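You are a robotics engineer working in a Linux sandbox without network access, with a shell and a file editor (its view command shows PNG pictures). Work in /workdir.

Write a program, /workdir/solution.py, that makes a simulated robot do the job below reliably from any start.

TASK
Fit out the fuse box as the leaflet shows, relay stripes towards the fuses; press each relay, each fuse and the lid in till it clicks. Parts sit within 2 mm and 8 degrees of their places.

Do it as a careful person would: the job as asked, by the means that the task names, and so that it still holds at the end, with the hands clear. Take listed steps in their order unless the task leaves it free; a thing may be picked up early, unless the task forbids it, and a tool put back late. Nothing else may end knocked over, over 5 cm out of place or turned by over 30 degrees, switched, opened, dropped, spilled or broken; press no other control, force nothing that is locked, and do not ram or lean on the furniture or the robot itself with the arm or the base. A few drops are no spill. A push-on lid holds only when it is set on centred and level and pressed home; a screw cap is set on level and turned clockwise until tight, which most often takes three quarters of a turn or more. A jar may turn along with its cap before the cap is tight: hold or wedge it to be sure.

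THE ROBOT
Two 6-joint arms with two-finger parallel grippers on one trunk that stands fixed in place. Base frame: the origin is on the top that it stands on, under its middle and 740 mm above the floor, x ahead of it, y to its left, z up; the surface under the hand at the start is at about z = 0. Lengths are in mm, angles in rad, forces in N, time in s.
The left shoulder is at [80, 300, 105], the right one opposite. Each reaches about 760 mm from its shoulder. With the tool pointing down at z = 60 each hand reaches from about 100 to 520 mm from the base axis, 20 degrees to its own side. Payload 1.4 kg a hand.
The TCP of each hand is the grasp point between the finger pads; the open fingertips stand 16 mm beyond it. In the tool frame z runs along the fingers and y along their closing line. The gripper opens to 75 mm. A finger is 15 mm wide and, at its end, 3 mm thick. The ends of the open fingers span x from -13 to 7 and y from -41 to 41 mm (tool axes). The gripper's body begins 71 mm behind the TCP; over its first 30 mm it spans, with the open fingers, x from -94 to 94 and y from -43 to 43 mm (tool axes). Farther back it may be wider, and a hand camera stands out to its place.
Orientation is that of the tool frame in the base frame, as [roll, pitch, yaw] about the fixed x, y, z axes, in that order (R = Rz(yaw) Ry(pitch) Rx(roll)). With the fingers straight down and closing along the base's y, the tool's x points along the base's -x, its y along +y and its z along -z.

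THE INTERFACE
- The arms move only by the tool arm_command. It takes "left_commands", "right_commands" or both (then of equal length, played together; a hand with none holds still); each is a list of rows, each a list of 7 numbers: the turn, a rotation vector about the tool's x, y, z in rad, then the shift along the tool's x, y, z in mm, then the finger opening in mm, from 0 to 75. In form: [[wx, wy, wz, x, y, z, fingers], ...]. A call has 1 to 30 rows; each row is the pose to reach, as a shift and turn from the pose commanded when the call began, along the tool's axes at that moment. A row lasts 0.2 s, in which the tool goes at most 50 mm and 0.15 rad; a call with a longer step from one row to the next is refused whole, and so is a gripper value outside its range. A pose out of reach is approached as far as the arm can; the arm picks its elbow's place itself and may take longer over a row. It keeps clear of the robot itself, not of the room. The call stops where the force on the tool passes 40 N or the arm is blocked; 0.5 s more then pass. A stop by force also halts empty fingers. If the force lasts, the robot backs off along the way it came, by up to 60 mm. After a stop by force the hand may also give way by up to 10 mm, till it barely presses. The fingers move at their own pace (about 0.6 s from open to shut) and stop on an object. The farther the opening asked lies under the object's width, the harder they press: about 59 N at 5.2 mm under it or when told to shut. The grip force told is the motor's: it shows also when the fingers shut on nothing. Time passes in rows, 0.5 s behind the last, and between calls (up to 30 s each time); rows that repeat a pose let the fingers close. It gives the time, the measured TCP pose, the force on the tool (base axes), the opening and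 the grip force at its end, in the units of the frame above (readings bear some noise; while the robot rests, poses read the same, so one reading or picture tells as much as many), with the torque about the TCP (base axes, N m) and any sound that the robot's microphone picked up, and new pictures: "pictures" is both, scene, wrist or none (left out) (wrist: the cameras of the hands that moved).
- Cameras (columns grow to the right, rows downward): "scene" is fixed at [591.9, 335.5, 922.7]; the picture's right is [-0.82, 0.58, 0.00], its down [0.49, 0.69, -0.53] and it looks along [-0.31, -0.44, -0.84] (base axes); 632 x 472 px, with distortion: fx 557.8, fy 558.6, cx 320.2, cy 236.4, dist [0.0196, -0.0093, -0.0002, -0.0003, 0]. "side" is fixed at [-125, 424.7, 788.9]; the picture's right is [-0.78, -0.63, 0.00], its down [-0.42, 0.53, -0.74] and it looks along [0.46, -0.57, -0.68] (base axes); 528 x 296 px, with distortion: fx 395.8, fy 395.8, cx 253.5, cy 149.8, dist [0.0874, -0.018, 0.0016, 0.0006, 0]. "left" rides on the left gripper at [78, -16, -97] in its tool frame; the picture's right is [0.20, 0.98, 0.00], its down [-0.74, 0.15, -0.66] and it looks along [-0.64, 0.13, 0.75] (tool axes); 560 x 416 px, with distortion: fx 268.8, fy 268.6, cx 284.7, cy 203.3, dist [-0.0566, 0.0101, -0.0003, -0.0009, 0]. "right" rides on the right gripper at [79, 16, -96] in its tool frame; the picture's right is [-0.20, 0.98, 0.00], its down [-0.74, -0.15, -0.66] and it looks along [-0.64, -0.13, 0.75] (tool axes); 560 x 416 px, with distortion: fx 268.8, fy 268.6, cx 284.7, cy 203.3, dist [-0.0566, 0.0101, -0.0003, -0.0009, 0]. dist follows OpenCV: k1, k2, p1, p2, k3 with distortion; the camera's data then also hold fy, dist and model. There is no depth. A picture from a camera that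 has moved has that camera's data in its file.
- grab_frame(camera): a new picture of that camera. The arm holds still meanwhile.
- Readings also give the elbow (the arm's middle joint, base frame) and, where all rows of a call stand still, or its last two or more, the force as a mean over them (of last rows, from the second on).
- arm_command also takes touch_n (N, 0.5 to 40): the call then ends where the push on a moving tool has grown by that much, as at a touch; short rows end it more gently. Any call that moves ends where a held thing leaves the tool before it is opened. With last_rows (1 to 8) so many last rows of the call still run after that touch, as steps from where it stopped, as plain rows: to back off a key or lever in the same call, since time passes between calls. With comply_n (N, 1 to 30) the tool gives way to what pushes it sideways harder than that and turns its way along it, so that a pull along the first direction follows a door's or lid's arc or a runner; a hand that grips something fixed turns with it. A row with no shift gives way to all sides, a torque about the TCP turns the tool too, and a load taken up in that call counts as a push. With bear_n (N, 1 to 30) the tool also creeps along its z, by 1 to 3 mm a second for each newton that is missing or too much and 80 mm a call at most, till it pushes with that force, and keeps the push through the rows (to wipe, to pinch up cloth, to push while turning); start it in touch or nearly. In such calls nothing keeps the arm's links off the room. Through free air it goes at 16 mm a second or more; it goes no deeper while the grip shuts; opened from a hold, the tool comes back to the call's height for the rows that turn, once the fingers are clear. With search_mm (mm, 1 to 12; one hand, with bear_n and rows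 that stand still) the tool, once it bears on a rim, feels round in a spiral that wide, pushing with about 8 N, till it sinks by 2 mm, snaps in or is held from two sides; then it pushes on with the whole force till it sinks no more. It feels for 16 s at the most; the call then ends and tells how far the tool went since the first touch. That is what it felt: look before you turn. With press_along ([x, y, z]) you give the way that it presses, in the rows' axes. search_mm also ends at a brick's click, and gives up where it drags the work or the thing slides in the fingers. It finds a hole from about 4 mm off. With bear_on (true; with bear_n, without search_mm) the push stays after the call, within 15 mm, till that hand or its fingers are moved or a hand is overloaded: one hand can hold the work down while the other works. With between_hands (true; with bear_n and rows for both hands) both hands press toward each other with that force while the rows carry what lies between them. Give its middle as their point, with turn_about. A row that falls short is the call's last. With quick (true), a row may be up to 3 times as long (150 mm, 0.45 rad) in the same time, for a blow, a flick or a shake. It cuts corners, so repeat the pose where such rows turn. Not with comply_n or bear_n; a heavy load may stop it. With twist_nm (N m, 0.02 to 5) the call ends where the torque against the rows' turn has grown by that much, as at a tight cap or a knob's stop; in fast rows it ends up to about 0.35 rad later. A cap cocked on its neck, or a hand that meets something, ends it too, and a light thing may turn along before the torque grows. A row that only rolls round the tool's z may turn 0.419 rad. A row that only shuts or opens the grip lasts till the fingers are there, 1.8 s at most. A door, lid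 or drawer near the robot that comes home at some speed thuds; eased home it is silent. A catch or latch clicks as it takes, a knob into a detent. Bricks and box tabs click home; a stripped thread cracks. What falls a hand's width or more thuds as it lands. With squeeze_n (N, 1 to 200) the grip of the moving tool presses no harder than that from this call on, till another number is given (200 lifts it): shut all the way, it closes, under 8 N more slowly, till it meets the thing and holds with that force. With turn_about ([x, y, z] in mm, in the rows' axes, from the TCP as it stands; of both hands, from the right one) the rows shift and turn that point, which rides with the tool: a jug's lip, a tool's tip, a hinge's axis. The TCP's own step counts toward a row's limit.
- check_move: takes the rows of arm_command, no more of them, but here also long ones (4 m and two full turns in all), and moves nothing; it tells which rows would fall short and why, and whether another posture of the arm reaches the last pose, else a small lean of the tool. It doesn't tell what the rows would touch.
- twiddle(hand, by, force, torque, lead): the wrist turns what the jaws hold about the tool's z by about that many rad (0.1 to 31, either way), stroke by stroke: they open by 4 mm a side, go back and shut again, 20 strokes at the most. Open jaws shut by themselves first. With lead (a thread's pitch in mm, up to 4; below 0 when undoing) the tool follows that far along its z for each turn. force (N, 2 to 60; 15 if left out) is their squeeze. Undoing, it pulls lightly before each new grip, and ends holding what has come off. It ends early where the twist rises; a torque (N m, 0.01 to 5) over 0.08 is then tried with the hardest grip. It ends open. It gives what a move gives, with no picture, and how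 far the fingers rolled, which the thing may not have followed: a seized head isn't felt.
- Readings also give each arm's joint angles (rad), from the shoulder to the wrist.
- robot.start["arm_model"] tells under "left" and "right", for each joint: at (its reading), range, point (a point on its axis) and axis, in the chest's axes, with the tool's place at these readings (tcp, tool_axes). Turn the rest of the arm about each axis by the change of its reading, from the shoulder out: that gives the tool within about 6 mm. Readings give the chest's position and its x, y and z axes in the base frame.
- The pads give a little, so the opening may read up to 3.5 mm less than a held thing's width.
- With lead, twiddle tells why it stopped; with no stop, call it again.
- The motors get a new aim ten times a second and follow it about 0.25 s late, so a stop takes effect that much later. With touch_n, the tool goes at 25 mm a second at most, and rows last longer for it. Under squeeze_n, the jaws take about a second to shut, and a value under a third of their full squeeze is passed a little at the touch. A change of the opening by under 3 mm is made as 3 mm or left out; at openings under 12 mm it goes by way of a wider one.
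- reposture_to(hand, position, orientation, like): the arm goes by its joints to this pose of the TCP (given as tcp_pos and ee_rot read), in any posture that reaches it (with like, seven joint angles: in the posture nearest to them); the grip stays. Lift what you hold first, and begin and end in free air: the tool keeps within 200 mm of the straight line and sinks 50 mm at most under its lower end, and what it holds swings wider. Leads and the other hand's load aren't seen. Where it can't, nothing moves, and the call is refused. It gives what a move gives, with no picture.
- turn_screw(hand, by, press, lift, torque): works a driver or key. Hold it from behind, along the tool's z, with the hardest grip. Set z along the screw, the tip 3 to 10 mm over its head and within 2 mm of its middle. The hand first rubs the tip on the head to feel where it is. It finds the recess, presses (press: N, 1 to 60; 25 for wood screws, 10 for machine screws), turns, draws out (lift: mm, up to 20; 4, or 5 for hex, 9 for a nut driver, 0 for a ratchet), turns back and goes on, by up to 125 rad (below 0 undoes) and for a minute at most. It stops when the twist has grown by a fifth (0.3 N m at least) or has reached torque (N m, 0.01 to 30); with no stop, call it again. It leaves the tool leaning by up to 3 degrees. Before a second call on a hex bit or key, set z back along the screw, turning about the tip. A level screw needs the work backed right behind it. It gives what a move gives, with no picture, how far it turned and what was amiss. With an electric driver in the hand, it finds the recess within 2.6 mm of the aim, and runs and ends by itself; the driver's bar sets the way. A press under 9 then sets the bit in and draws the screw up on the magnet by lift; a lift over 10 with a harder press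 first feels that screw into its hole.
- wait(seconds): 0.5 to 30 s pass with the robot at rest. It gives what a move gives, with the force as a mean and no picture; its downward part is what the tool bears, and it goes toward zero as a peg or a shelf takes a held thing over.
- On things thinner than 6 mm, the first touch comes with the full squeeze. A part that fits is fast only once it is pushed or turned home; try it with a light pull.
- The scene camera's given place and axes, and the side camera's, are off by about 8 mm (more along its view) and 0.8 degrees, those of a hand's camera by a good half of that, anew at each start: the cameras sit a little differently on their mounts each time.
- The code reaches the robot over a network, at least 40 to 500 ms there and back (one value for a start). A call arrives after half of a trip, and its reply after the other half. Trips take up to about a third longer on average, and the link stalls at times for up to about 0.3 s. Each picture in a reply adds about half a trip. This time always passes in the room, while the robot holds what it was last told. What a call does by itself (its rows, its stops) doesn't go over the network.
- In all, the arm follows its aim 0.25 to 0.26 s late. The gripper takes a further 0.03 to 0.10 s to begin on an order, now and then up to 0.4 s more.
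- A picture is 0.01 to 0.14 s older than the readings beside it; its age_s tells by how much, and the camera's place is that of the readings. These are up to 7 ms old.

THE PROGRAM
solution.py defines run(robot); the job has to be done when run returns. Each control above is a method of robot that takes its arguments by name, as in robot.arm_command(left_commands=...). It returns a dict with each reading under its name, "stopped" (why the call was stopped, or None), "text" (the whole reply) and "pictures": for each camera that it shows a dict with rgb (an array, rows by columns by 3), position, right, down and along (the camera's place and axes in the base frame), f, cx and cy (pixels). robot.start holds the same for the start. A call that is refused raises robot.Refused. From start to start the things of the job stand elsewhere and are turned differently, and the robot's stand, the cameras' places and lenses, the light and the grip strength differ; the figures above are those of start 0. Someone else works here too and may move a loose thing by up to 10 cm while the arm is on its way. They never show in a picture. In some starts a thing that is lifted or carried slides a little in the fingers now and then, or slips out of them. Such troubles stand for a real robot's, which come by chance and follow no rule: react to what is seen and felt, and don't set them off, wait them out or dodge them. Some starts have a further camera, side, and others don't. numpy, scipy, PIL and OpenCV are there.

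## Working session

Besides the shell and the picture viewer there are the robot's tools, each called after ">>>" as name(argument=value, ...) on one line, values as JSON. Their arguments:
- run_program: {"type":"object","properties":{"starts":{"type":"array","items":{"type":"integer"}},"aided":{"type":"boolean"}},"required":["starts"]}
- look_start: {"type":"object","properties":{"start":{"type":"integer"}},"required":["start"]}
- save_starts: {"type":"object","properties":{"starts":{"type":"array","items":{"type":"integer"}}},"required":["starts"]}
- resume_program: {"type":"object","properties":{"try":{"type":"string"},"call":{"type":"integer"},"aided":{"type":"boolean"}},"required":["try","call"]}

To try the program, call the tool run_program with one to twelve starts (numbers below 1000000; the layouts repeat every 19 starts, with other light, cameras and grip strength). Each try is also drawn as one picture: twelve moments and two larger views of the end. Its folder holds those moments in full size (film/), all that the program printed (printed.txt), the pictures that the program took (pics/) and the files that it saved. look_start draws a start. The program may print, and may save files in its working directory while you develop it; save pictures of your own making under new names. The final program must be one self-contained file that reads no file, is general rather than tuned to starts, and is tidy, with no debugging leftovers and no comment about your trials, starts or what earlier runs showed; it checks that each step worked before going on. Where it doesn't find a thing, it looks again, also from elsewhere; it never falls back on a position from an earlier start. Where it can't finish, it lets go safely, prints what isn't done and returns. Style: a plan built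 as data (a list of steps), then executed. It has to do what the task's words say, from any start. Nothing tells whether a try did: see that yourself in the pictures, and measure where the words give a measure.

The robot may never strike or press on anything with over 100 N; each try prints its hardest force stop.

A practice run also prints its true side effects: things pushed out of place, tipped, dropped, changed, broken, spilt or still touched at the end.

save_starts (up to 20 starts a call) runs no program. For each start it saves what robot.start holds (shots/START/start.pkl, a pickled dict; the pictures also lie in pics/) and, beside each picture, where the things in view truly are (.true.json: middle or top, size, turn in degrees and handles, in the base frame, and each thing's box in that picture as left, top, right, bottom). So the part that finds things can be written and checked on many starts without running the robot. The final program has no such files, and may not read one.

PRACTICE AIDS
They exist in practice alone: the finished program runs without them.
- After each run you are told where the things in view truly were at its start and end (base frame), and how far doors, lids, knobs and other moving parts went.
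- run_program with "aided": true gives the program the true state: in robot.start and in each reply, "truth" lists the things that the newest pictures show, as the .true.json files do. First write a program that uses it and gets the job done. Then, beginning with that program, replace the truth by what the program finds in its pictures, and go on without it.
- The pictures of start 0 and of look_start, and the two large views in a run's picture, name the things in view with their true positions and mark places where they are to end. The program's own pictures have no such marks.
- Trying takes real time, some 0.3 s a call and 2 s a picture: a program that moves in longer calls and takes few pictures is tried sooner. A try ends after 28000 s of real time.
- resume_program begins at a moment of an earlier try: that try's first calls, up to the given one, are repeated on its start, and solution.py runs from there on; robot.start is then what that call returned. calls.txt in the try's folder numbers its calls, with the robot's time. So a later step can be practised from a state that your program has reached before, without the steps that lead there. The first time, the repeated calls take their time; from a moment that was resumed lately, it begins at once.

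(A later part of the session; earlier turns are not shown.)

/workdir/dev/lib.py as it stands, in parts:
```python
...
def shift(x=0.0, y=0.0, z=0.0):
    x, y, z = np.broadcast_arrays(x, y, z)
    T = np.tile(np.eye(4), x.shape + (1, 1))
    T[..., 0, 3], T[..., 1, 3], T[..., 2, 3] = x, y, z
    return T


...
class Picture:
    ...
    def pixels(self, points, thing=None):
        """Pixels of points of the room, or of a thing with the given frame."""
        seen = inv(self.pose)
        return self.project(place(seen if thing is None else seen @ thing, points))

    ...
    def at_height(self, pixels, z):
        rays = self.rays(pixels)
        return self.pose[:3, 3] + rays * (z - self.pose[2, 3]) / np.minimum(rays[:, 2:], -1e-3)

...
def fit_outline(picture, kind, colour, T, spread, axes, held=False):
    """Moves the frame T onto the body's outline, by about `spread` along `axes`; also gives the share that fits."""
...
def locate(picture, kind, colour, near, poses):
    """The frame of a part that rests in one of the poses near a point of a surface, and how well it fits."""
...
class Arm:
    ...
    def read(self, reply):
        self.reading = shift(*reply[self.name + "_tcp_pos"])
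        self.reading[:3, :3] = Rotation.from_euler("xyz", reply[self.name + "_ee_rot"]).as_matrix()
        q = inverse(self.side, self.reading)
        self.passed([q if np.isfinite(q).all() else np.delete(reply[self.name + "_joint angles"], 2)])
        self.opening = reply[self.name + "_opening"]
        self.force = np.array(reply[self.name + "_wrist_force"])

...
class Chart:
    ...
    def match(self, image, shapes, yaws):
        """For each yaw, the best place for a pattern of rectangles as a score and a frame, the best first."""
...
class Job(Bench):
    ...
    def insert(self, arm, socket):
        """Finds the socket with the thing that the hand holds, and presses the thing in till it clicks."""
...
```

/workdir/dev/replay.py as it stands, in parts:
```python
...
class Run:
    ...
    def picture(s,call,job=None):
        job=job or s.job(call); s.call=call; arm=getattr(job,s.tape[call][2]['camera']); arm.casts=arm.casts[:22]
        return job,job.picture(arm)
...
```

```bash
cd /workdir; cat > dev/t_lidh.py <<'EOF'
import sys; sys.path.insert(0,'/workdir/dev')
from replay import *
import os
for n in sorted(d for d in os.listdir('runs') if d[:3] in('033','035','037')):
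    try: r=Run(n)
    except Exception: continue
    for l in r.log:
        m=re.match(r'\s*(\d+).* pick <black \[(.*?)\]',l)
        if not m: continue
        call=int(m[1]); near=np.array(m[2].split(),float)
        c=max(k for k in r.pics if k<=call)
        job,p=r.picture(c)
        px=p.pixels([near]); out=[]
        for h in (39,48,57,66):
            g=p.at_height(px,h+7)[0]; T,s=locate(p,'lid','black',np.r_[g[:2],h],['sunk'])
            T2,s2=fit_outline(p,'lid','black',T,[FIXED,FIXED,0.1,4,4,8],shift(z=7))
            out.append('%.2f/%.2f z%.1f'%(s,s2,T2[2,3]))
        print(n,c,' | '.join(out))
EOF
python3 dev/t_lidh.py
```

```text
033_start29 848 0.91/0.91 z39.6 | 0.87/1.00 z55.0 | 1.00/1.00 z55.9 | 0.76/0.76 z62.3
033_start30 769 0.84/0.89 z47.7 | 0.89/0.89 z49.1 | 0.98/0.97 z54.4 | 0.77/0.92 z54.9
033_start31 828 0.83/0.96 z53.6 | 0.85/0.95 z53.9 | 0.94/0.95 z54.4 | 0.73/0.82 z55.4
033_start32 1149 0.80/0.85 z27.3 | 0.49/0.83 z30.9 | 0.56/0.52 z55.4 | 0.47/0.46 z67.0
033_start33 836 0.83/0.99 z47.0 | 1.00/1.00 z47.8 | 0.87/0.87 z55.5 | 0.77/0.86 z55.6
033_start34 819 0.87/0.87 z43.7 | 0.97/1.00 z56.4 | 1.00/1.00 z56.8 | 0.72/0.89 z54.8
033_start35 920 0.87/0.89 z47.8 | 0.86/0.99 z53.9 | 1.00/0.99 z54.2 | 0.77/0.77 z59.0
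033_start36 756 0.85/0.86 z46.1 | 1.00/1.00 z49.3 | 0.77/1.00 z49.6 | 0.66/0.79 z51.3
035_start39 978 0.74/0.74 z38.6 | 0.70/0.68 z48.8 | 0.54/0.64 z51.6 | 0.54/0.52 z59.4
035_start48 994 0.80/0.96 z48.6 | 0.89/0.86 z50.3 | 1.00/1.00 z54.7 | 0.81/0.84 z59.9
035_start50 1130 0.83/0.83 z46.4 | 0.89/0.97 z54.5 | 0.95/0.97 z55.0 | 0.74/0.93 z55.6
035_start62 948 0.92/0.90 z44.4 | 0.86/1.00 z55.2 | 1.00/1.00 z55.7 | 0.80/1.00 z56.1
037_start101 863 0.83/0.97 z46.9 | 0.97/0.97 z47.3 | 0.79/0.88 z51.6 | 0.76/0.77 z58.6
037_start103 952 0.95/0.95 z41.3 | 0.86/0.96 z54.2 | 0.96/0.96 z54.8 | 0.79/0.79 z62.2
037_start104 825 0.94/0.95 z44.0 | 0.86/1.00 z56.1 | 0.97/0.97 z56.8 | 0.75/0.95 z57.9
037_start105 820 0.86/0.86 z41.3 | 0.97/0.97 z47.8 | 1.00/1.00 z56.4 | 0.79/1.00 z57.4
037_start106 790 0.85/0.83 z45.8 | 0.86/0.96 z53.5 | 0.91/0.96 z53.8 | 0.77/0.77 z58.8
037_start107 884 0.86/0.86 z44.3 | 0.89/0.89 z49.0 | 0.96/0.98 z56.2 | 0.76/0.99 z56.5
037_start108 1120 0.59/0.77 z28.3 | 0.73/0.63 z55.6 | 0.63/0.63 z57.1 | 0.44/0.64 z58.0
037_start108 1191 0.77/0.76 z41.7 | 0.75/0.75 z51.6 | 0.78/0.81 z55.1 | 0.48/0.82 z55.3
037_start43 1076 0.87/0.85 z45.1 | 0.89/0.99 z54.6 | 0.96/0.99 z54.8 | 0.79/0.94 z55.3
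037_start46 1151 0.91/0.91 z40.6 | 0.80/0.91 z54.0 | 0.89/0.91 z54.6 | 0.76/0.76 z62.0
037_start49 1008 0.86/1.00 z46.3 | 0.97/1.00 z46.5 | 0.89/0.95 z54.6 | 0.79/0.80 z58.8
037_start60 1085 0.74/0.76 z47.8 | 0.75/0.82 z52.2 | 0.72/0.82 z52.4 | 0.67/0.68 z58.3
037_start66 1103 0.88/0.97 z45.7 | 0.97/0.97 z46.1 | 0.86/0.88 z54.6 | 0.79/0.80 z60.3
```

```bash
cd /workdir; cat src/a_geo.py; sed -n 113,400p src/c_sight.py
```

```text
"""Fits out the fuse and relay box as its leaflet shows.

Both arms first calibrate themselves on the print of the box. Each part is then
laid flat, taken from above by the left hand, passed to the right hand, which
holds it from its head, and pressed into its socket. The lid goes on last.
Lengths are in mm, angles in rad unless a name says otherwise.
"""
import collections
import copy
import functools
import itertools
import math
import re

import cv2
import numpy as np
from scipy.optimize import least_squares
from scipy.sparse.csgraph import dijkstra
from scipy.spatial import ConvexHull
from scipy.spatial.transform import Rotation

rad = np.radians


# ------------------------------------------------------------------ frames

def turn(axis, angle):
    """Rotation(s) about the x (0), y (1) or z (2) axis, as 4x4 frames."""
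    angle = np.asarray(angle, float)
    T = np.tile(np.eye(4), angle.shape + (1, 1))
    i, j = (axis + 1) % 3, (axis + 2) % 3
    T[..., i, i] = T[..., j, j] = np.cos(angle)
    T[..., j, i] = np.sin(angle)
    T[..., i, j] = -T[..., j, i]
    return T


def shift(x=0.0, y=0.0, z=0.0):
    x, y, z = np.broadcast_arrays(x, y, z)
    T = np.tile(np.eye(4), x.shape + (1, 1))
    T[..., 0, 3], T[..., 1, 3], T[..., 2, 3] = x, y, z
    return T


def planar(x, y, yaw, z=0.0):
    return shift(x, y, z) @ turn(2, yaw)


def frame(six):
    """Frame from a rotation vector and a shift."""
    T = shift(*six[3:6])
    T[:3, :3] = cv2.Rodrigues(np.array(six[:3], float))[0]
    return T


def six(T):
    return np.r_[Rotation.from_matrix(T[:3, :3]).as_rotvec(), T[:3, 3]]


def inv(T):
    return np.linalg.inv(T)


def place(T, points):
    """Points (n, 3) as seen from outside the frame(s) T."""
    return np.asarray(points, float) @ np.swapaxes(T[..., :3, :3], -1, -2) + T[..., None, :3, 3]


def spot(T, point):
    return T[..., :3, :3] @ np.asarray(point, float) + T[..., :3, 3]


def yaw_of(T):
    return math.atan2(T[1, 0], T[0, 0])


def gap(A, B):
    """Distance and angle between two frames."""
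    d = six(inv(A) @ B)
    return np.linalg.norm(d[3:]), np.linalg.norm(d[:3])


def blend(A, B, count):
    """Frames on the straight way from A (left out) to B."""
    w = six(inv(A) @ B)[:3]
    out = []
    for t in np.arange(1, count + 1) / count:
        T = A @ frame(np.r_[w * t, 0, 0, 0])
        T[:3, 3] = A[:3, 3] + t * (B[:3, 3] - A[:3, 3])
        out.append(T)
    return np.array(out)


def grid(*axes):
    """All combinations of the given values, one array for each axis."""
    return [a.ravel() for a in np.meshgrid(*axes, indexing="ij")]


CORNERS = np.stack(grid(*[[-1, 1]] * 3), -1)  # of a cube
DOWN = turn(1, math.pi)  # tool pointing down, closing along y


# -------------------------------------------------------------- kinematics

UPPER, FORE, FORE_BEND, WRIST, HAND, CRANK = 264.0, 252.24, 0.2402, 74.0, 166.3, 44.0
JOINT_LOW = np.array([-2.583, -1.535, 0.5, -1.535, 0.035, -2.059])
JOINT_HIGH = np.array([3.019, 2.059, 3.0, 1.535, 3.106, 2.059])


def chain(side, q):
    """Shoulder, elbow, both wrist joints and the tool; side is -1 (left) or 1."""
    q = np.moveaxis(np.asarray(q, float), -1, 0)
    shoulder = planar(60, -300 * side, side * q[0], 105) @ shift(20)
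    elbow = shoulder @ turn(1, q[1]) @ shift(z=UPPER)
    pitch = elbow @ turn(1, q[2] - FORE_BEND) @ shift(z=FORE)
    swing = pitch @ turn(1, q[3] + FORE_BEND - math.pi) @ shift(z=-WRIST)
    tool = swing @ turn(0, side * (math.pi / 2 - q[4])) @ turn(2, -side * q[5]) @ DOWN @ shift(CRANK, 0, HAND)
    return shoulder, elbow, pitch, swing, tool


def forward(side, q):
    return chain(side, q)[-1]


def inverse(side, T):
    """Joint angles for the tool frame(s) T, NaN out of reach."""
    w = spot(T, [-CRANK, 0, -HAND]) - [60, -300 * side, 105]
    azimuth = np.arctan2(w[..., 1], w[..., 0])
    M = turn(2, -azimuth) @ T @ DOWN
    swing = -np.arcsin(np.clip(M[..., 1, 2], -1, 1))
    pitch = np.arctan2(M[..., 0, 2], M[..., 2, 2]) + math.pi
    roll = np.arctan2(M[..., 1, 0], M[..., 1, 1])
    r = np.hypot(w[..., 0], w[..., 1]) - 20 - WRIST * np.sin(pitch)
    z = w[..., 2] - WRIST * np.cos(pitch)
    c = (r * r + z * z - UPPER ** 2 - FORE ** 2) / (2 * UPPER * FORE)
    bend = np.arccos(np.where(abs(c) <= 1, c, np.nan))
    shoulder = np.arctan2(r, z) - np.arctan2(FORE * np.sin(bend), UPPER + FORE * c)
    elbow = bend + FORE_BEND
    return np.stack([side * azimuth, shoulder, elbow, pitch - shoulder - elbow,
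                     math.pi / 2 - side * swing, -side * roll], -1)


def slack(q):
    """How far joint angles are from their nearest limit."""
    return np.nan_to_num(np.minimum(q - JOINT_LOW, JOINT_HIGH - q).min(-1), nan=-9.0)
    """Which points a solid hides from the origin."""
    out = np.zeros(len(points), bool)
    for planes in solids:
        slopes = points @ planes[:, :3].T + 1e-9
        cuts = -planes[:, 3] / slopes
        out |= np.where(slopes < 0, cuts, 0).max(1, initial=0) < np.where(slopes > 0, cuts, 1).min(1, initial=1)
    return out


def sample(image, pixels, how=cv2.INTER_LINEAR):
    pixels = np.clip(pixels, -1e4, 1e4).astype(np.float32)
    return cv2.remap(image, pixels[..., 0], pixels[..., 1], how, borderMode=cv2.BORDER_REPLICATE)


def blur(image, sigma):
    return cv2.GaussianBlur(image, (0, 0), sigma)


def profiles(image, at, normals, reach):
    """Values across lines, four to the pixel, out to `reach` pixels on both sides."""
    steps = np.arange(-reach, reach + 0.01, 0.25)
    return sample(image, at[:, None] + normals[:, None] * steps[:, None], cv2.INTER_CUBIC)


def peaks(response):
    """Offset from the middle, in pixels, and height of the peak of each profile."""
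    rows = np.arange(len(response))
    k = np.clip(response.argmax(1), 2, response.shape[1] - 3)
    a, b, c = (response[rows, k + d] for d in (-2, 0, 2))
    fine = np.clip((a - c) / np.minimum(a - 2 * b + c, -1e-6), -2, 2)
    return (k + fine - (response.shape[1] - 1) / 2) / 4, b


def edge_loss(count):
    """A loss that forgives strays among the first `count` misses only."""
    def loss(z):
        rho = np.array([z, np.ones_like(z), np.zeros_like(z)])
        grown = 1 + z[:count]
        rho[:, :count] = np.log(grown), 1 / grown, -1 / grown ** 2
        return rho
    return loss


# --------------------------------------------------------- the print of the box

def print_lines():
    points, ways = [], []
    for kind, (a, b) in OUTLINE.items():
        for socket in SOCKETS[kind]:
            lines = [((s * a, t * (b - 2.5), 0), (0, 1, 0)) for s in (-1, 1) for t in np.linspace(-1, 1, 12)]
            lines += [((t * (a - 2.5), b, 0), (1, 0, 0)) for t in np.linspace(-1, 1, round(a * 0.75))]
            points += [spot(socket, point) for point, _ in lines]
            ways += [way for _, way in lines]
    return np.array(points), np.array(ways, float)


def drawing(half, step, shapes):
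    """Rectangles (x, y, half width, half height, value), laid out as Picture.flatten does."""
    image = np.zeros((round(half[1] * 8), round(half[0] * 8)), np.float32)
    for x, y, a, b, value in shapes:
        rows, columns = ([round(4 * (c + h + s * r)) for s in (-1, 1)]
                         for c, h, r in ((y, half[1], b), (x, half[0], a)))
        image[slice(*rows), slice(*columns)] = value
    return cv2.resize(image, None, fx=0.25 / step, fy=0.25 / step, interpolation=cv2.INTER_AREA)


def print_shapes():
    shapes = []
    for kind, (a, b) in OUTLINE.items():
        for socket in SOCKETS[kind]:
            x, y = socket[:2, 3]
            shapes += [(x, y, a + 0.6, b + 0.6, 1), (x, y, a - 0.6, b - 0.6, 0)]
            shapes.append((x, y - 21, 5, 3, 0.5) if kind == "fuse" else (x, y - 18.7, 11, 1.2, 1))
    return shapes


PRINT_POINTS, PRINT_WAYS = print_lines()
PRINT_HALF = np.array([128, 56])


def track_print(picture, box, usable, reaches=(3, 1.5, 1.5), spread=(1, 1, 1, 99, 99, 99)):
    """Fits the box's frame to the white lines; gives it, the lines' count and their weight."""
    grey, x = blur(picture.rgb.astype(np.float32).mean(2), 0.6), np.zeros(6)
    for reach in reaches:
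        at, normals = picture.across(box @ frame(x), PRINT_POINTS, PRINT_WAYS)
        cut = profiles(grey, at, normals, reach + 2)
        _, heights = peaks(cut[:, 8:-8] - np.maximum(cut[:, :-16], cut[:, 16:]))
        found = usable & picture.inside(at) & (heights > 10)
        if found.sum() < 30:
            return box, 0, None
        offsets, _ = peaks(2 * cut[:, 8:-8] - cut[:, :-16] - cut[:, 16:])
        points, normals, goal = PRINT_POINTS[found], normals[found], (at + normals * offsets[:, None])[found]
        fit = least_squares(lambda x: np.r_[((picture.pixels(points, box @ frame(x)) - goal) * normals).sum(1), 0.6 * x / spread],
                            x, loss=edge_loss(len(goal)), f_scale=reach / 5, x_scale=[0.01] * 3 + [1] * 3, max_nfev=15)
        x = fit.x
    return box @ frame(x), int((abs(fit.fun[:-6]) < 0.5).sum()), fit.jac.T @ fit.jac / 0.5 ** 2


def seek_print(picture, box, usable, play):
    """As track_print, for a box that may be `play` mm from where it is thought to be."""
    light = np.log(picture.rgb.astype(np.float32).min(2) + 25)
    pattern = drawing(PRINT_HALF, 1, print_shapes())
    pattern = blur(pattern, 1.5) - blur(pattern, 4)
    matches = []
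    for yaw, z in zip(*grid(rad(np.arange(-play // 8, play // 8 + 1) * 1.5), np.arange(-(play // 16), play // 16 + 1) * 9)):
        plane = box @ planar(0, 0, yaw, z)
        flat = picture.flatten(light, plane, PRINT_HALF + play, 1)
        score = cv2.matchTemplate(np.clip(blur(flat, 1) - blur(flat, 3), -0.1, 0.15), pattern, cv2.TM_CCORR)
        _, best, _, (x, y) = cv2.minMaxLoc(score)
        matches.append((best, plane @ shift(x - play, y - play)))
    matches.sort(key=lambda match: -match[0])
    fits = [track_print(picture, plane, usable, (5, 3, 1.5)) for _, plane in matches[:4]]
    box = max(fits, key=lambda fit: fit[1])[0]
    slips = [x for x in (0, -31, 31, -62, 62) if abs(x) < 1.5 * play]
    return max((track_print(picture, box @ shift(x), usable) for x in slips), key=lambda fit: fit[1])


# ------------------------------------------------- the hand in its own camera

MOUNTS = {"left": frame([*rad([-34.35, -27.97, 74.71]), 78.1, -16.2, -96.25]),
          "right": frame([*rad([-29.5, -36.25, 96.8]), 78.1, 16.2, -96.25])}
TIP = 16.0  # the fingertips' distance beyond the TCP
PAD = np.array([-0.5, 0, TIP - 4])  # where the fingers hold, on the tool


def finger_lines(opening):
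    """Points on the outline of both fingers as the hand's camera sees them, and its direction."""
    corners = [(-37, 1.4, -18), (-20.2, 0.1, 0), (-6, 0, TIP), (5, 0, TIP), (5, 2.8, TIP), (5, 7.63, -10.8), (5, 16.55, -32)]
    spans = [(0.05, 0.95, 6), (0.05, 0.85, 6), (0.3, 0.7, 3), (0.35, 0.65, 4), (0.12, 0.85, 8), (0.15, 1, 8)]
    points, ways = [], []
    for side in (-1, 1):
        line = (np.array(corners) + [0, opening / 2, 0]) * [1, side, 1]
        for a, b, span in zip(line, line[1:], spans):
            points += [a + (b - a) * t for t in np.linspace(*span)]
            ways += [side * (b - a) / np.linalg.norm(b - a)] * span[2]
    return np.array(points), np.array(ways)


def fit_mount(pictures, mount, opening):
    """The camera's true frame on the tool, from the outline of the fingers; also the share that fits."""
    points, ways = finger_lines(opening)
    warm = blur(np.median([p.rgb.astype(np.float32) @ np.float32([1, 0.3, -0.3]) for p in pictures], 0), 0.6)
    view = copy.copy(pictures[0])
    view.pose = mount
    _, normals = view.across(None, points, ways)
    slips = np.stack(grid(np.arange(-11, 11.1, 0.75), np.arange(-11, 11.1, 0.75), np.arange(-14, 14.1, 2)), -1)
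    at = view.project(place(inv(mount), points) - slips[:, None])
    soft = blur(warm, 1.2)
    rise = sample(soft, at + normals) - sample(soft, at - normals)
    x = np.r_[0, 0, 0, slips[np.clip(rise, 0, 16).sum(1).argmax()]]
    spread = np.array([0.005, 0.005, 0.005, 3, 3, 5])
    for reach in (4, 2, 1.5):
        view.pose = mount @ frame(x)
        at, normals = view.across(None, points, ways)
        cut = profiles(warm, at, normals, reach + 1.5)
        offsets, heights = peaks(cut[:, 8:] - cut[:, :-8])
        goal = at + normals * offsets[:, None]

        def misses(x):
            seen = view.project(place(inv(mount @ frame(x)), points))
            return np.r_[((seen - goal) * normals).sum(1) * (heights > 8), 0.15 * x / spread]

        fit = least_squares(misses, x, loss="soft_l1", f_scale=reach / 6, x_scale="jac")
        x = fit.x
    return mount @ frame(x), np.mean((abs(fit.fun[:-6]) < 0.4) & (heights > 8))
```

```bash
cd /workdir; cat src/d_arm.py src/e_room.py; python3 - <<'EOF'
import ast,re,collections
s=open('/workdir/dev/lib.py').read(); t=ast.parse(s)
names=set()
for n in ast.walk(t):
    if isinstance(n,(ast.FunctionDef,ast.ClassDef)): names.add(n.name)
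    if isinstance(n,ast.Attribute) and isinstance(n.ctx,ast.Store): names.add(n.attr)
for n in t.body:
    if isinstance(n,ast.Assign):
        for x in ast.walk(n.targets[0]):
            if isinstance(x,ast.Name): names.add(x.id)
for n in sorted(names):
    if len(re.findall(r'\b'+n+r'\b',s))<2: print('unused',n)
L=[len(l) for l in s.splitlines()]; print({k:sum(x>k for x in L) for k in (100,110,120,130,140)})
EOF
```

```text
# -------------------------------------------------------------------- an arm

SAG = rad([0.055, 0.04, 0.39, 0.3])  # of joints 2 to 5, for each unit of their load
PLAY = rad(0.11)  # of the first joint, to either side
# An arm's errors: joint offsets, the tool's turn and shift on the wrist, sag, the base's tilt and shift.
ERROR_SPREAD = np.r_[rad([0.5, 0.35, 0.6, 2.5, 2.5, 2.5, 0.3, 0.3, 0.3]), [0.4, 0.4, 0.6],
                     rad([0.015, 0.05, 0.06, 0.15, 0.2, 0.2]), [1.0] * 3]
REST = np.array([0, 0.45, 1.33, 1.4, math.pi / 2, 0])  # the posture in which the TCP reads true
STIFFNESS = 1000 * np.array([80, 80, 80, 10, 10, 10])  # of the joints, in N mm for a rad
TREMOR = rad([0.2, 0.2, 0.2, 0.3, 0.3, 0.3])  # a to and fro that frees the joints from their friction
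OPEN = 75.0


def bend(q, lag, errors):
    """How far the joints truly are from their readings: offsets, sag under load and play."""
    pitch = q[..., 1:4].sum(-1)
    wrist = np.sin(pitch) * (0.9 + 0.7 * np.sin(q[..., 4]))
    elbow = 5 * np.sin(q[..., 1] + q[..., 2] - FORE_BEND) + wrist
    loads = np.stack([8 * np.sin(q[..., 1]) + elbow, elbow, wrist, -np.cos(q[..., 4]) * np.cos(pitch)], -1)
    out = np.zeros_like(q) + errors[:6]
    out[..., 0] += lag
    out[..., 1:5] += loads * (SAG + errors[12:16])
    return out


def fittings(side, errors):
    """The true frames of an arm's base and of its tool, each from where it should be."""
    base, tool = frame([*errors[16:18] + rad([-0.17 * side, -0.85]), 0, 0, 0, 0]), frame(errors[6:12]) @ shift(0.7, 0, -1.1)
    drift = (base @ forward(side, REST + bend(REST, 0, errors)) @ frame(errors[6:12]) - forward(side, REST))[:3, 3]
    return shift(*errors[18:] - drift) @ base, tool


class Arm:
    """An arm's state and error model. Frames are true ones, joint angles are as read."""

    def __init__(self, name):
        self.name, self.side = name, {"left": -1, "right": 1}[name]
        self.set_errors(np.zeros(len(ERROR_SPREAD)))
        self.mount = MOUNTS[name]
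        self.q, self.lag = None, 0.0
        self.aim = None  # the pose last commanded, where it is known
        self.jaws = OPEN  # the opening asked for
        self.load = None  # what it carries
        self.casts = []  # the colour cast of its camera's pictures
        self.barred = []  # joint angles that the robot won't take

    def set_errors(self, errors):
        self.errors = errors
        self.base, self.flange = fittings(self.side, errors)

    def read(self, reply):
        self.reading = shift(*reply[self.name + "_tcp_pos"])
        self.reading[:3, :3] = Rotation.from_euler("xyz", reply[self.name + "_ee_rot"]).as_matrix()
        q = inverse(self.side, self.reading)
        self.passed([q if np.isfinite(q).all() else np.delete(reply[self.name + "_joint angles"], 2)])
        self.opening = reply[self.name + "_opening"]
        self.force = np.array(reply[self.name + "_wrist_force"])

    def passed(self, path):
        for q in path:
            if self.q is not None:
                self.lag = np.clip(self.lag - (q[0] - self.q[0]), -PLAY, PLAY)
            self.q = q

    def links(self, q):
        *links, tool = chain(self.side, q + bend(q, self.lag, self.errors))
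        return [self.base @ T for T in (*links, tool @ self.flange)]

    @property
    def tool(self):
        return self.links(self.q)[-1]

    def joints(self, T):
        """The readings at which the tool is truly at the frame(s) T."""
        true = inverse(self.side, inv(self.base) @ T @ inv(self.flange))
        lag = np.clip(self.lag - (true[..., 0] - self.errors[0] - self.lag - self.q[0]), -PLAY, PLAY)
        return true - bend(true - bend(true, lag, self.errors), lag, self.errors)

    def slack(self, T):
        q = self.joints(T)
        return np.minimum(slack(q), slack(q + self.errors[:6]) + 0.03)

    def over(self, T, height):
        """The frame T raised, and leaned about the pads as far as the joints need that."""
        lean, way = grid(rad(np.arange(0, 16, 2.5)), rad(np.arange(0, 360, 30)))
        leans = turn(2, way) @ turn(1, lean) @ turn(2, -way)
        frames = shift(*spot(T, PAD) + [0, 0, height]) @ leans @ shift(*-spot(T, PAD)) @ T
        return frames[np.argmax(np.minimum(self.slack(frames), 0.07) - 0.1 * lean)]

    def pressing(self, T, point, force):
        """The joint angles to ask for, so that the tool stays at T while a point of it bears down with a force."""
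        q = self.joints(T)
        levers = (spot(forward(self.side, q + 1e-4 * np.eye(6)), point) - spot(forward(self.side, q), point)) / 1e-4
        return q - force * levers[:, 2] / STIFFNESS

    def rows(self, path):
        """Rows for arm_command that lead through the given joint angles."""
        rows = [np.zeros(6)]
        for step in inv(self.reading if self.aim is None else self.aim) @ forward(self.side, path):
            row = six(step)
            if np.linalg.norm(row[:3] - rows[-1][:3]) > math.pi:  # past half a turn
                row[:3] *= 1 - 2 * math.pi / np.linalg.norm(row[:3])
            rows.append(row)
        return [[*row.tolist(), float(self.jaws)] for row in rows[1:]]


def calibrate(arms, boxes, views):
    """Fits the arms' errors and the places the box has had to all views of its print."""
    count = 2 * len(ERROR_SPREAD)
    groups = [(k, arm, [view for view in views if view["arm"] == arm.name]) for k, arm in enumerate(arms)]
    groups = [(k, arm, {key: np.array([view[key] for view in own]) for key in own[0]}) for k, arm, own in groups if own]

    def unpack(x):
        moves = x[count:].reshape(-1, 3) * [30, 30, 0.2]
        return x[:count].reshape(2, -1) * ERROR_SPREAD, np.array(boxes) @ planar(*moves.T)

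    def misses(x):
        errors, places = unpack(x)
        out = [x * 0.7]
        for k, arm, own in groups:
            base, flange = fittings(arm.side, errors[k])
            tools = base @ forward(arm.side, own["q"] + bend(own["q"], own["lag"], errors[k])) @ flange
            miss = inv(tools @ arm.mount @ own["seen"]) @ places[own["place"]]
            miss = np.c_[Rotation.from_matrix(miss[:, :3, :3]).as_rotvec(), miss[:, :3, 3]]
            out.append((own["weight"] @ miss[..., None]).ravel())
        return np.concatenate(out)

    start = np.r_[np.ravel([arm.errors / ERROR_SPREAD for arm in arms]), np.zeros(3 * len(boxes))]
    errors, places = unpack(least_squares(misses, start, loss="soft_l1", f_scale=2, max_nfev=12).x)
    for arm, own in zip(arms, errors):
        arm.set_errors(own)
    return list(places)


def view_weight(tool, box, sharpness):
    """Whitens a view's miss, in the box's frame: the picture's own blur plus the arm's scatter."""
    T = inv(box) @ tool
    carry = np.kron(np.eye(2), T[:3, :3])
    carry[3:, :3] = np.cross(T[:3, 3], T[:3, :3].T).T
    scatter = carry @ np.diag(np.r_[rad([0.15] * 3), [0.4] * 3] ** 2) @ carry.T
    return np.linalg.cholesky(inv(inv(sharpness + 1e-3 * np.eye(6)) + scatter)).T


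# ------------------------------------------------------------ keeping clear

def finger_balls():
    """One finger as balls (x, y, z, radius), y counted from its pad."""
    balls = []
    for z in (14.6, 12, 9, 6, 2, -2, -7, -12, -18, -25, -33, -42, -52):
        radius = np.interp(-z, [-16, 10.8, 32, 52], [1.4, 3.8, 8.3, 12])
        back = np.interp(-z, [-16, 0, 18, 52], [-6, -20.2, -37, -92])
        xs = np.linspace(back + radius, 5 - radius, 2 + int((5 - back) / (1.3 * radius + 2.5)))
        balls += [(x, radius, z, radius) for x in xs]
    return np.array(balls)


FINGER_BALLS = finger_balls()
HAND_BALLS = np.array(
    [(x, y, -80, 19) for x in (-88, -64, -38, -12) for y in (-32, -11, 11, 32)]
    + [(-44, 0, z, 34) for z in (-115, -140, -165)]
    + [(x, 0, z, 24) for x, z in ((0, -125), (25, -135), (52, -135))]
    + [(84, y, z, 24) for y in (-12, 12) for z in (-106, -126)], float)
LINK_BALLS = [np.array(balls, float) for balls in (
    [(0, 0, z, 48) for z in (-60, -10)] + [(0, 0, z, 42) for z in np.linspace(40, UPPER, 6)],
    [(-x, 0, z, 40) for x, z in zip((35, 45, 35, 25, 10), np.linspace(45, FORE - 10, 5))],
    [(0, 0, -z, 38) for z in (0, 37, WRIST)])]


def finger_pair(opening):
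    finger = FINGER_BALLS + [0, opening / 2, 0, 0]
    return np.vstack([finger, finger * [1, -1, 1, 1]])


def block(T, low, high):
    """A cuboid between two corners, given in the frame T, as its middle's frame and its half sizes."""
    low, high = np.array(low, float), np.array(high, float)
    return T @ shift(*(low + high) / 2), (high - low) / 2


def block_balls(blocks, radius):
    """Balls that fill the given blocks."""
    balls = []
    for T, half in blocks:
        r = min(radius, half.min())
        axes = (np.linspace(r - h, h - r, 1 + math.ceil((h - r) / max(r, 2))) for h in half)
        points = place(T, np.stack(grid(*axes), -1))
        balls.append(np.c_[points, np.full(len(points), r)])
    return np.vstack(balls)


def distance(points, radii, blocks):
    """For each set of balls (..., n, 3), the least distance to any block."""
    least = np.full(points.shape[:-2], 999.0)
    points = points.astype(np.float32)
    for T, half in blocks:
        out = abs((points - T[:3, 3].astype(np.float32)) @ T[:3, :3].astype(np.float32)) - half.astype(np.float32)
        x, y, z = np.moveaxis(out, -1, 0)
        inner = np.minimum(np.maximum(np.maximum(x, y), z), 0)
        outer = np.sqrt(np.maximum(x, 0) ** 2 + np.maximum(y, 0) ** 2 + np.maximum(z, 0) ** 2)
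        least = np.minimum(least, (inner + outer - radii).min(-1))
    return least


def apart(points, radii, others, other_radii):
    """For each set of balls (..., n, 3), the least distance to the other balls (m, 3)."""
    squares = (points ** 2).sum(-1)[..., None] - 2 * points @ others.T + (others ** 2).sum(-1)
    return ((np.sqrt(np.maximum(squares, 0)) - other_radii).min(-1) - radii).min(-1)


def hidden(eye, points, middles, radii):
    """Which points the balls hide from the eye."""
    ways = points - eye
    lengths = np.linalg.norm(ways, axis=-1, keepdims=True)
    along = (ways / lengths) @ (middles - eye).T
    aside = ((middles - eye) ** 2).sum(-1) - along ** 2
    return ((aside < radii ** 2) & (along > 30) & (along < lengths)).any(-1)


def arm_balls(arm, q, fingers=True):
    """Middles and radii of the balls of an arm and its load at the joint angles q; the first two are its base."""
    shoulder, elbow, pitch, _, tool = arm.links(np.asarray(q))
    hand = np.vstack([finger_pair(max(arm.jaws, arm.opening)), HAND_BALLS])
    if not fingers:
        hand = hand[hand[:, 2] < -30]
    elif arm.load is not None:
        hand = np.vstack([hand, arm.load.balls()])
    sets = list(zip((shoulder, elbow, pitch, tool), LINK_BALLS + [hand]))
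    points = np.concatenate([place(T, balls[:, :3]) for T, balls in sets], -2)
    points[..., :2, :] = [(60, -300 * arm.side, 30), (60, -300 * arm.side, 85)]
    return points, np.concatenate([balls[:, 3] for _, balls in sets])


ROOM = np.eye(4)
ROBOT = [block(ROOM, [-250, -25, 0], [25, 25, 900]), block(ROOM, [-48, -48, 0], [48, 48, 70]),  # the mast
         block(ROOM, [24, -401, 0], [96, -199, 15]), block(ROOM, [24, 199, 0], [96, 401, 15])]  # the arms' plates
PEDESTALS = np.array([(60, y, z) for y in (-300, 300) for z in (30, 90)], float)
JOINT_WEIGHTS = np.array([1, 1, 1, 0.6, 0.5, 0.3])  # how much each joint moves the hand


def body_room(points, radii):
    """How far the hand, among an arm's balls, stays from the robot's fixed parts and from its upper arm."""
    hand, radii = points[..., 16:, :], radii[16:]
    upper = np.linalg.norm(hand[..., None, :] - points[..., None, 3:7, :], axis=-1).min(-1) - 38 - radii
    return np.min([distance(hand, radii, ROBOT), apart(hand, radii, PEDESTALS, 52), upper.min(-1)], 0)


def barred_room(arm, q):
    """Roughly how many mm joint angles stay from those that the robot won't take."""
    ways = (np.asarray(q)[..., None, :] - np.reshape(arm.barred, (-1, 6))) * JOINT_WEIGHTS
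    return 150 * np.linalg.norm(ways, axis=-1).min(-1, initial=9) - 15


def arm_corners(arm, own):
    """Sets of corners of the solids that make up an arm; from its `own` camera the wrist is out of sight."""
    shoulder, elbow, pitch, _, tool = arm.links(arm.q)
    ribs = [np.stack(grid([back, 5], [0, thick], [z]), -1)
            for back, thick, z in ((-6, 2.8, TIP), (-30.5, 7.7, -10.8), (-75, 31, -62), (-75, 31, -70))]
    sets = [(tool, (np.vstack(piece) + [0, arm.opening / 2, 0]) * [1, side, 1])
            for piece in (ribs[:2], ribs[1:]) for side in (-1, 1)]
    boxes = [(tool, [-100, 5], [-48, 48], [-100, -64]), (shoulder, [-75, 40], [-55, 55], [-105, 50]),
             (shoulder, [-45, 45], [-50, 50], [0, UPPER + 45]), (elbow, [-90, 40], [-45, 45], [0, FORE - 40])]
    if not own:
        boxes += [(pitch, [-45, 45], [-45, 45], [-WRIST - 45, 45]), (tool, [-85, 112], [-40, 40], [-190, -80])]
    return [place(T, points) for T, points in sets + [(T, np.stack(grid(*spans), -1)) for T, *spans in boxes]]


def route(start, goal, room_at, margin, seed):
    """Joint angles from start to goal between which the straight ways keep `margin` mm clear."""
    random = np.random.default_rng(seed)
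    weights, ends = JOINT_WEIGHTS, np.array([start, goal])
    tight = room_at(ends) - 2

    def clear(a, b):
        way = np.linspace(a, b, 3 + int(abs((b - a) * weights).max() / 0.035))
        near = np.linalg.norm((way[:, None] - ends) * weights, axis=-1)
        return (room_at(way) >= np.minimum(margin, (tight + 60 * near).min(1))).all()

    if clear(start, goal):
        return [start, goal]
    for spread in (0.25, 0.45, 0.8):
        nodes = start + (goal - start) * np.clip(random.uniform(-0.4, 1.4, (160, 1)), 0, 1)
        nodes += random.normal(size=nodes.shape) * spread * random.uniform(0.3, 1, (len(nodes), 1))
        nodes = np.clip(nodes, JOINT_LOW + [0.2, 0.2, 0.15, 0.15, 0.3, 0.1], JOINT_HIGH - [0.2, 0.2, 0.2, 0.15, 0.3, 0.1])
        nodes = np.vstack([ends, nodes[room_at(nodes) > margin + 5][:70]])
        costs = np.linalg.norm((nodes[:, None] - nodes) * weights, axis=-1) + 0.15
        costs[0, 1] = costs[1, 0] = 0
        passed = set()
        for _ in range(150):
            lengths, before = dijkstra(costs, indices=1, return_predecessors=True)
            if np.isinf(lengths[0]):
                break
            way = [0]
            while way[-1] != 1:
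                way.append(before[way[-1]])
            for a, b in zip(way, way[1:]):
                if (a, b) not in passed and not clear(nodes[a], nodes[b]):
                    costs[a, b] = costs[b, a] = 0
                    break
                passed.add((a, b))
            else:
                return list(nodes[way])
    raise Trouble("no free way")
unused run
{100: 231, 110: 107, 120: 41, 130: 9, 140: 2}
```

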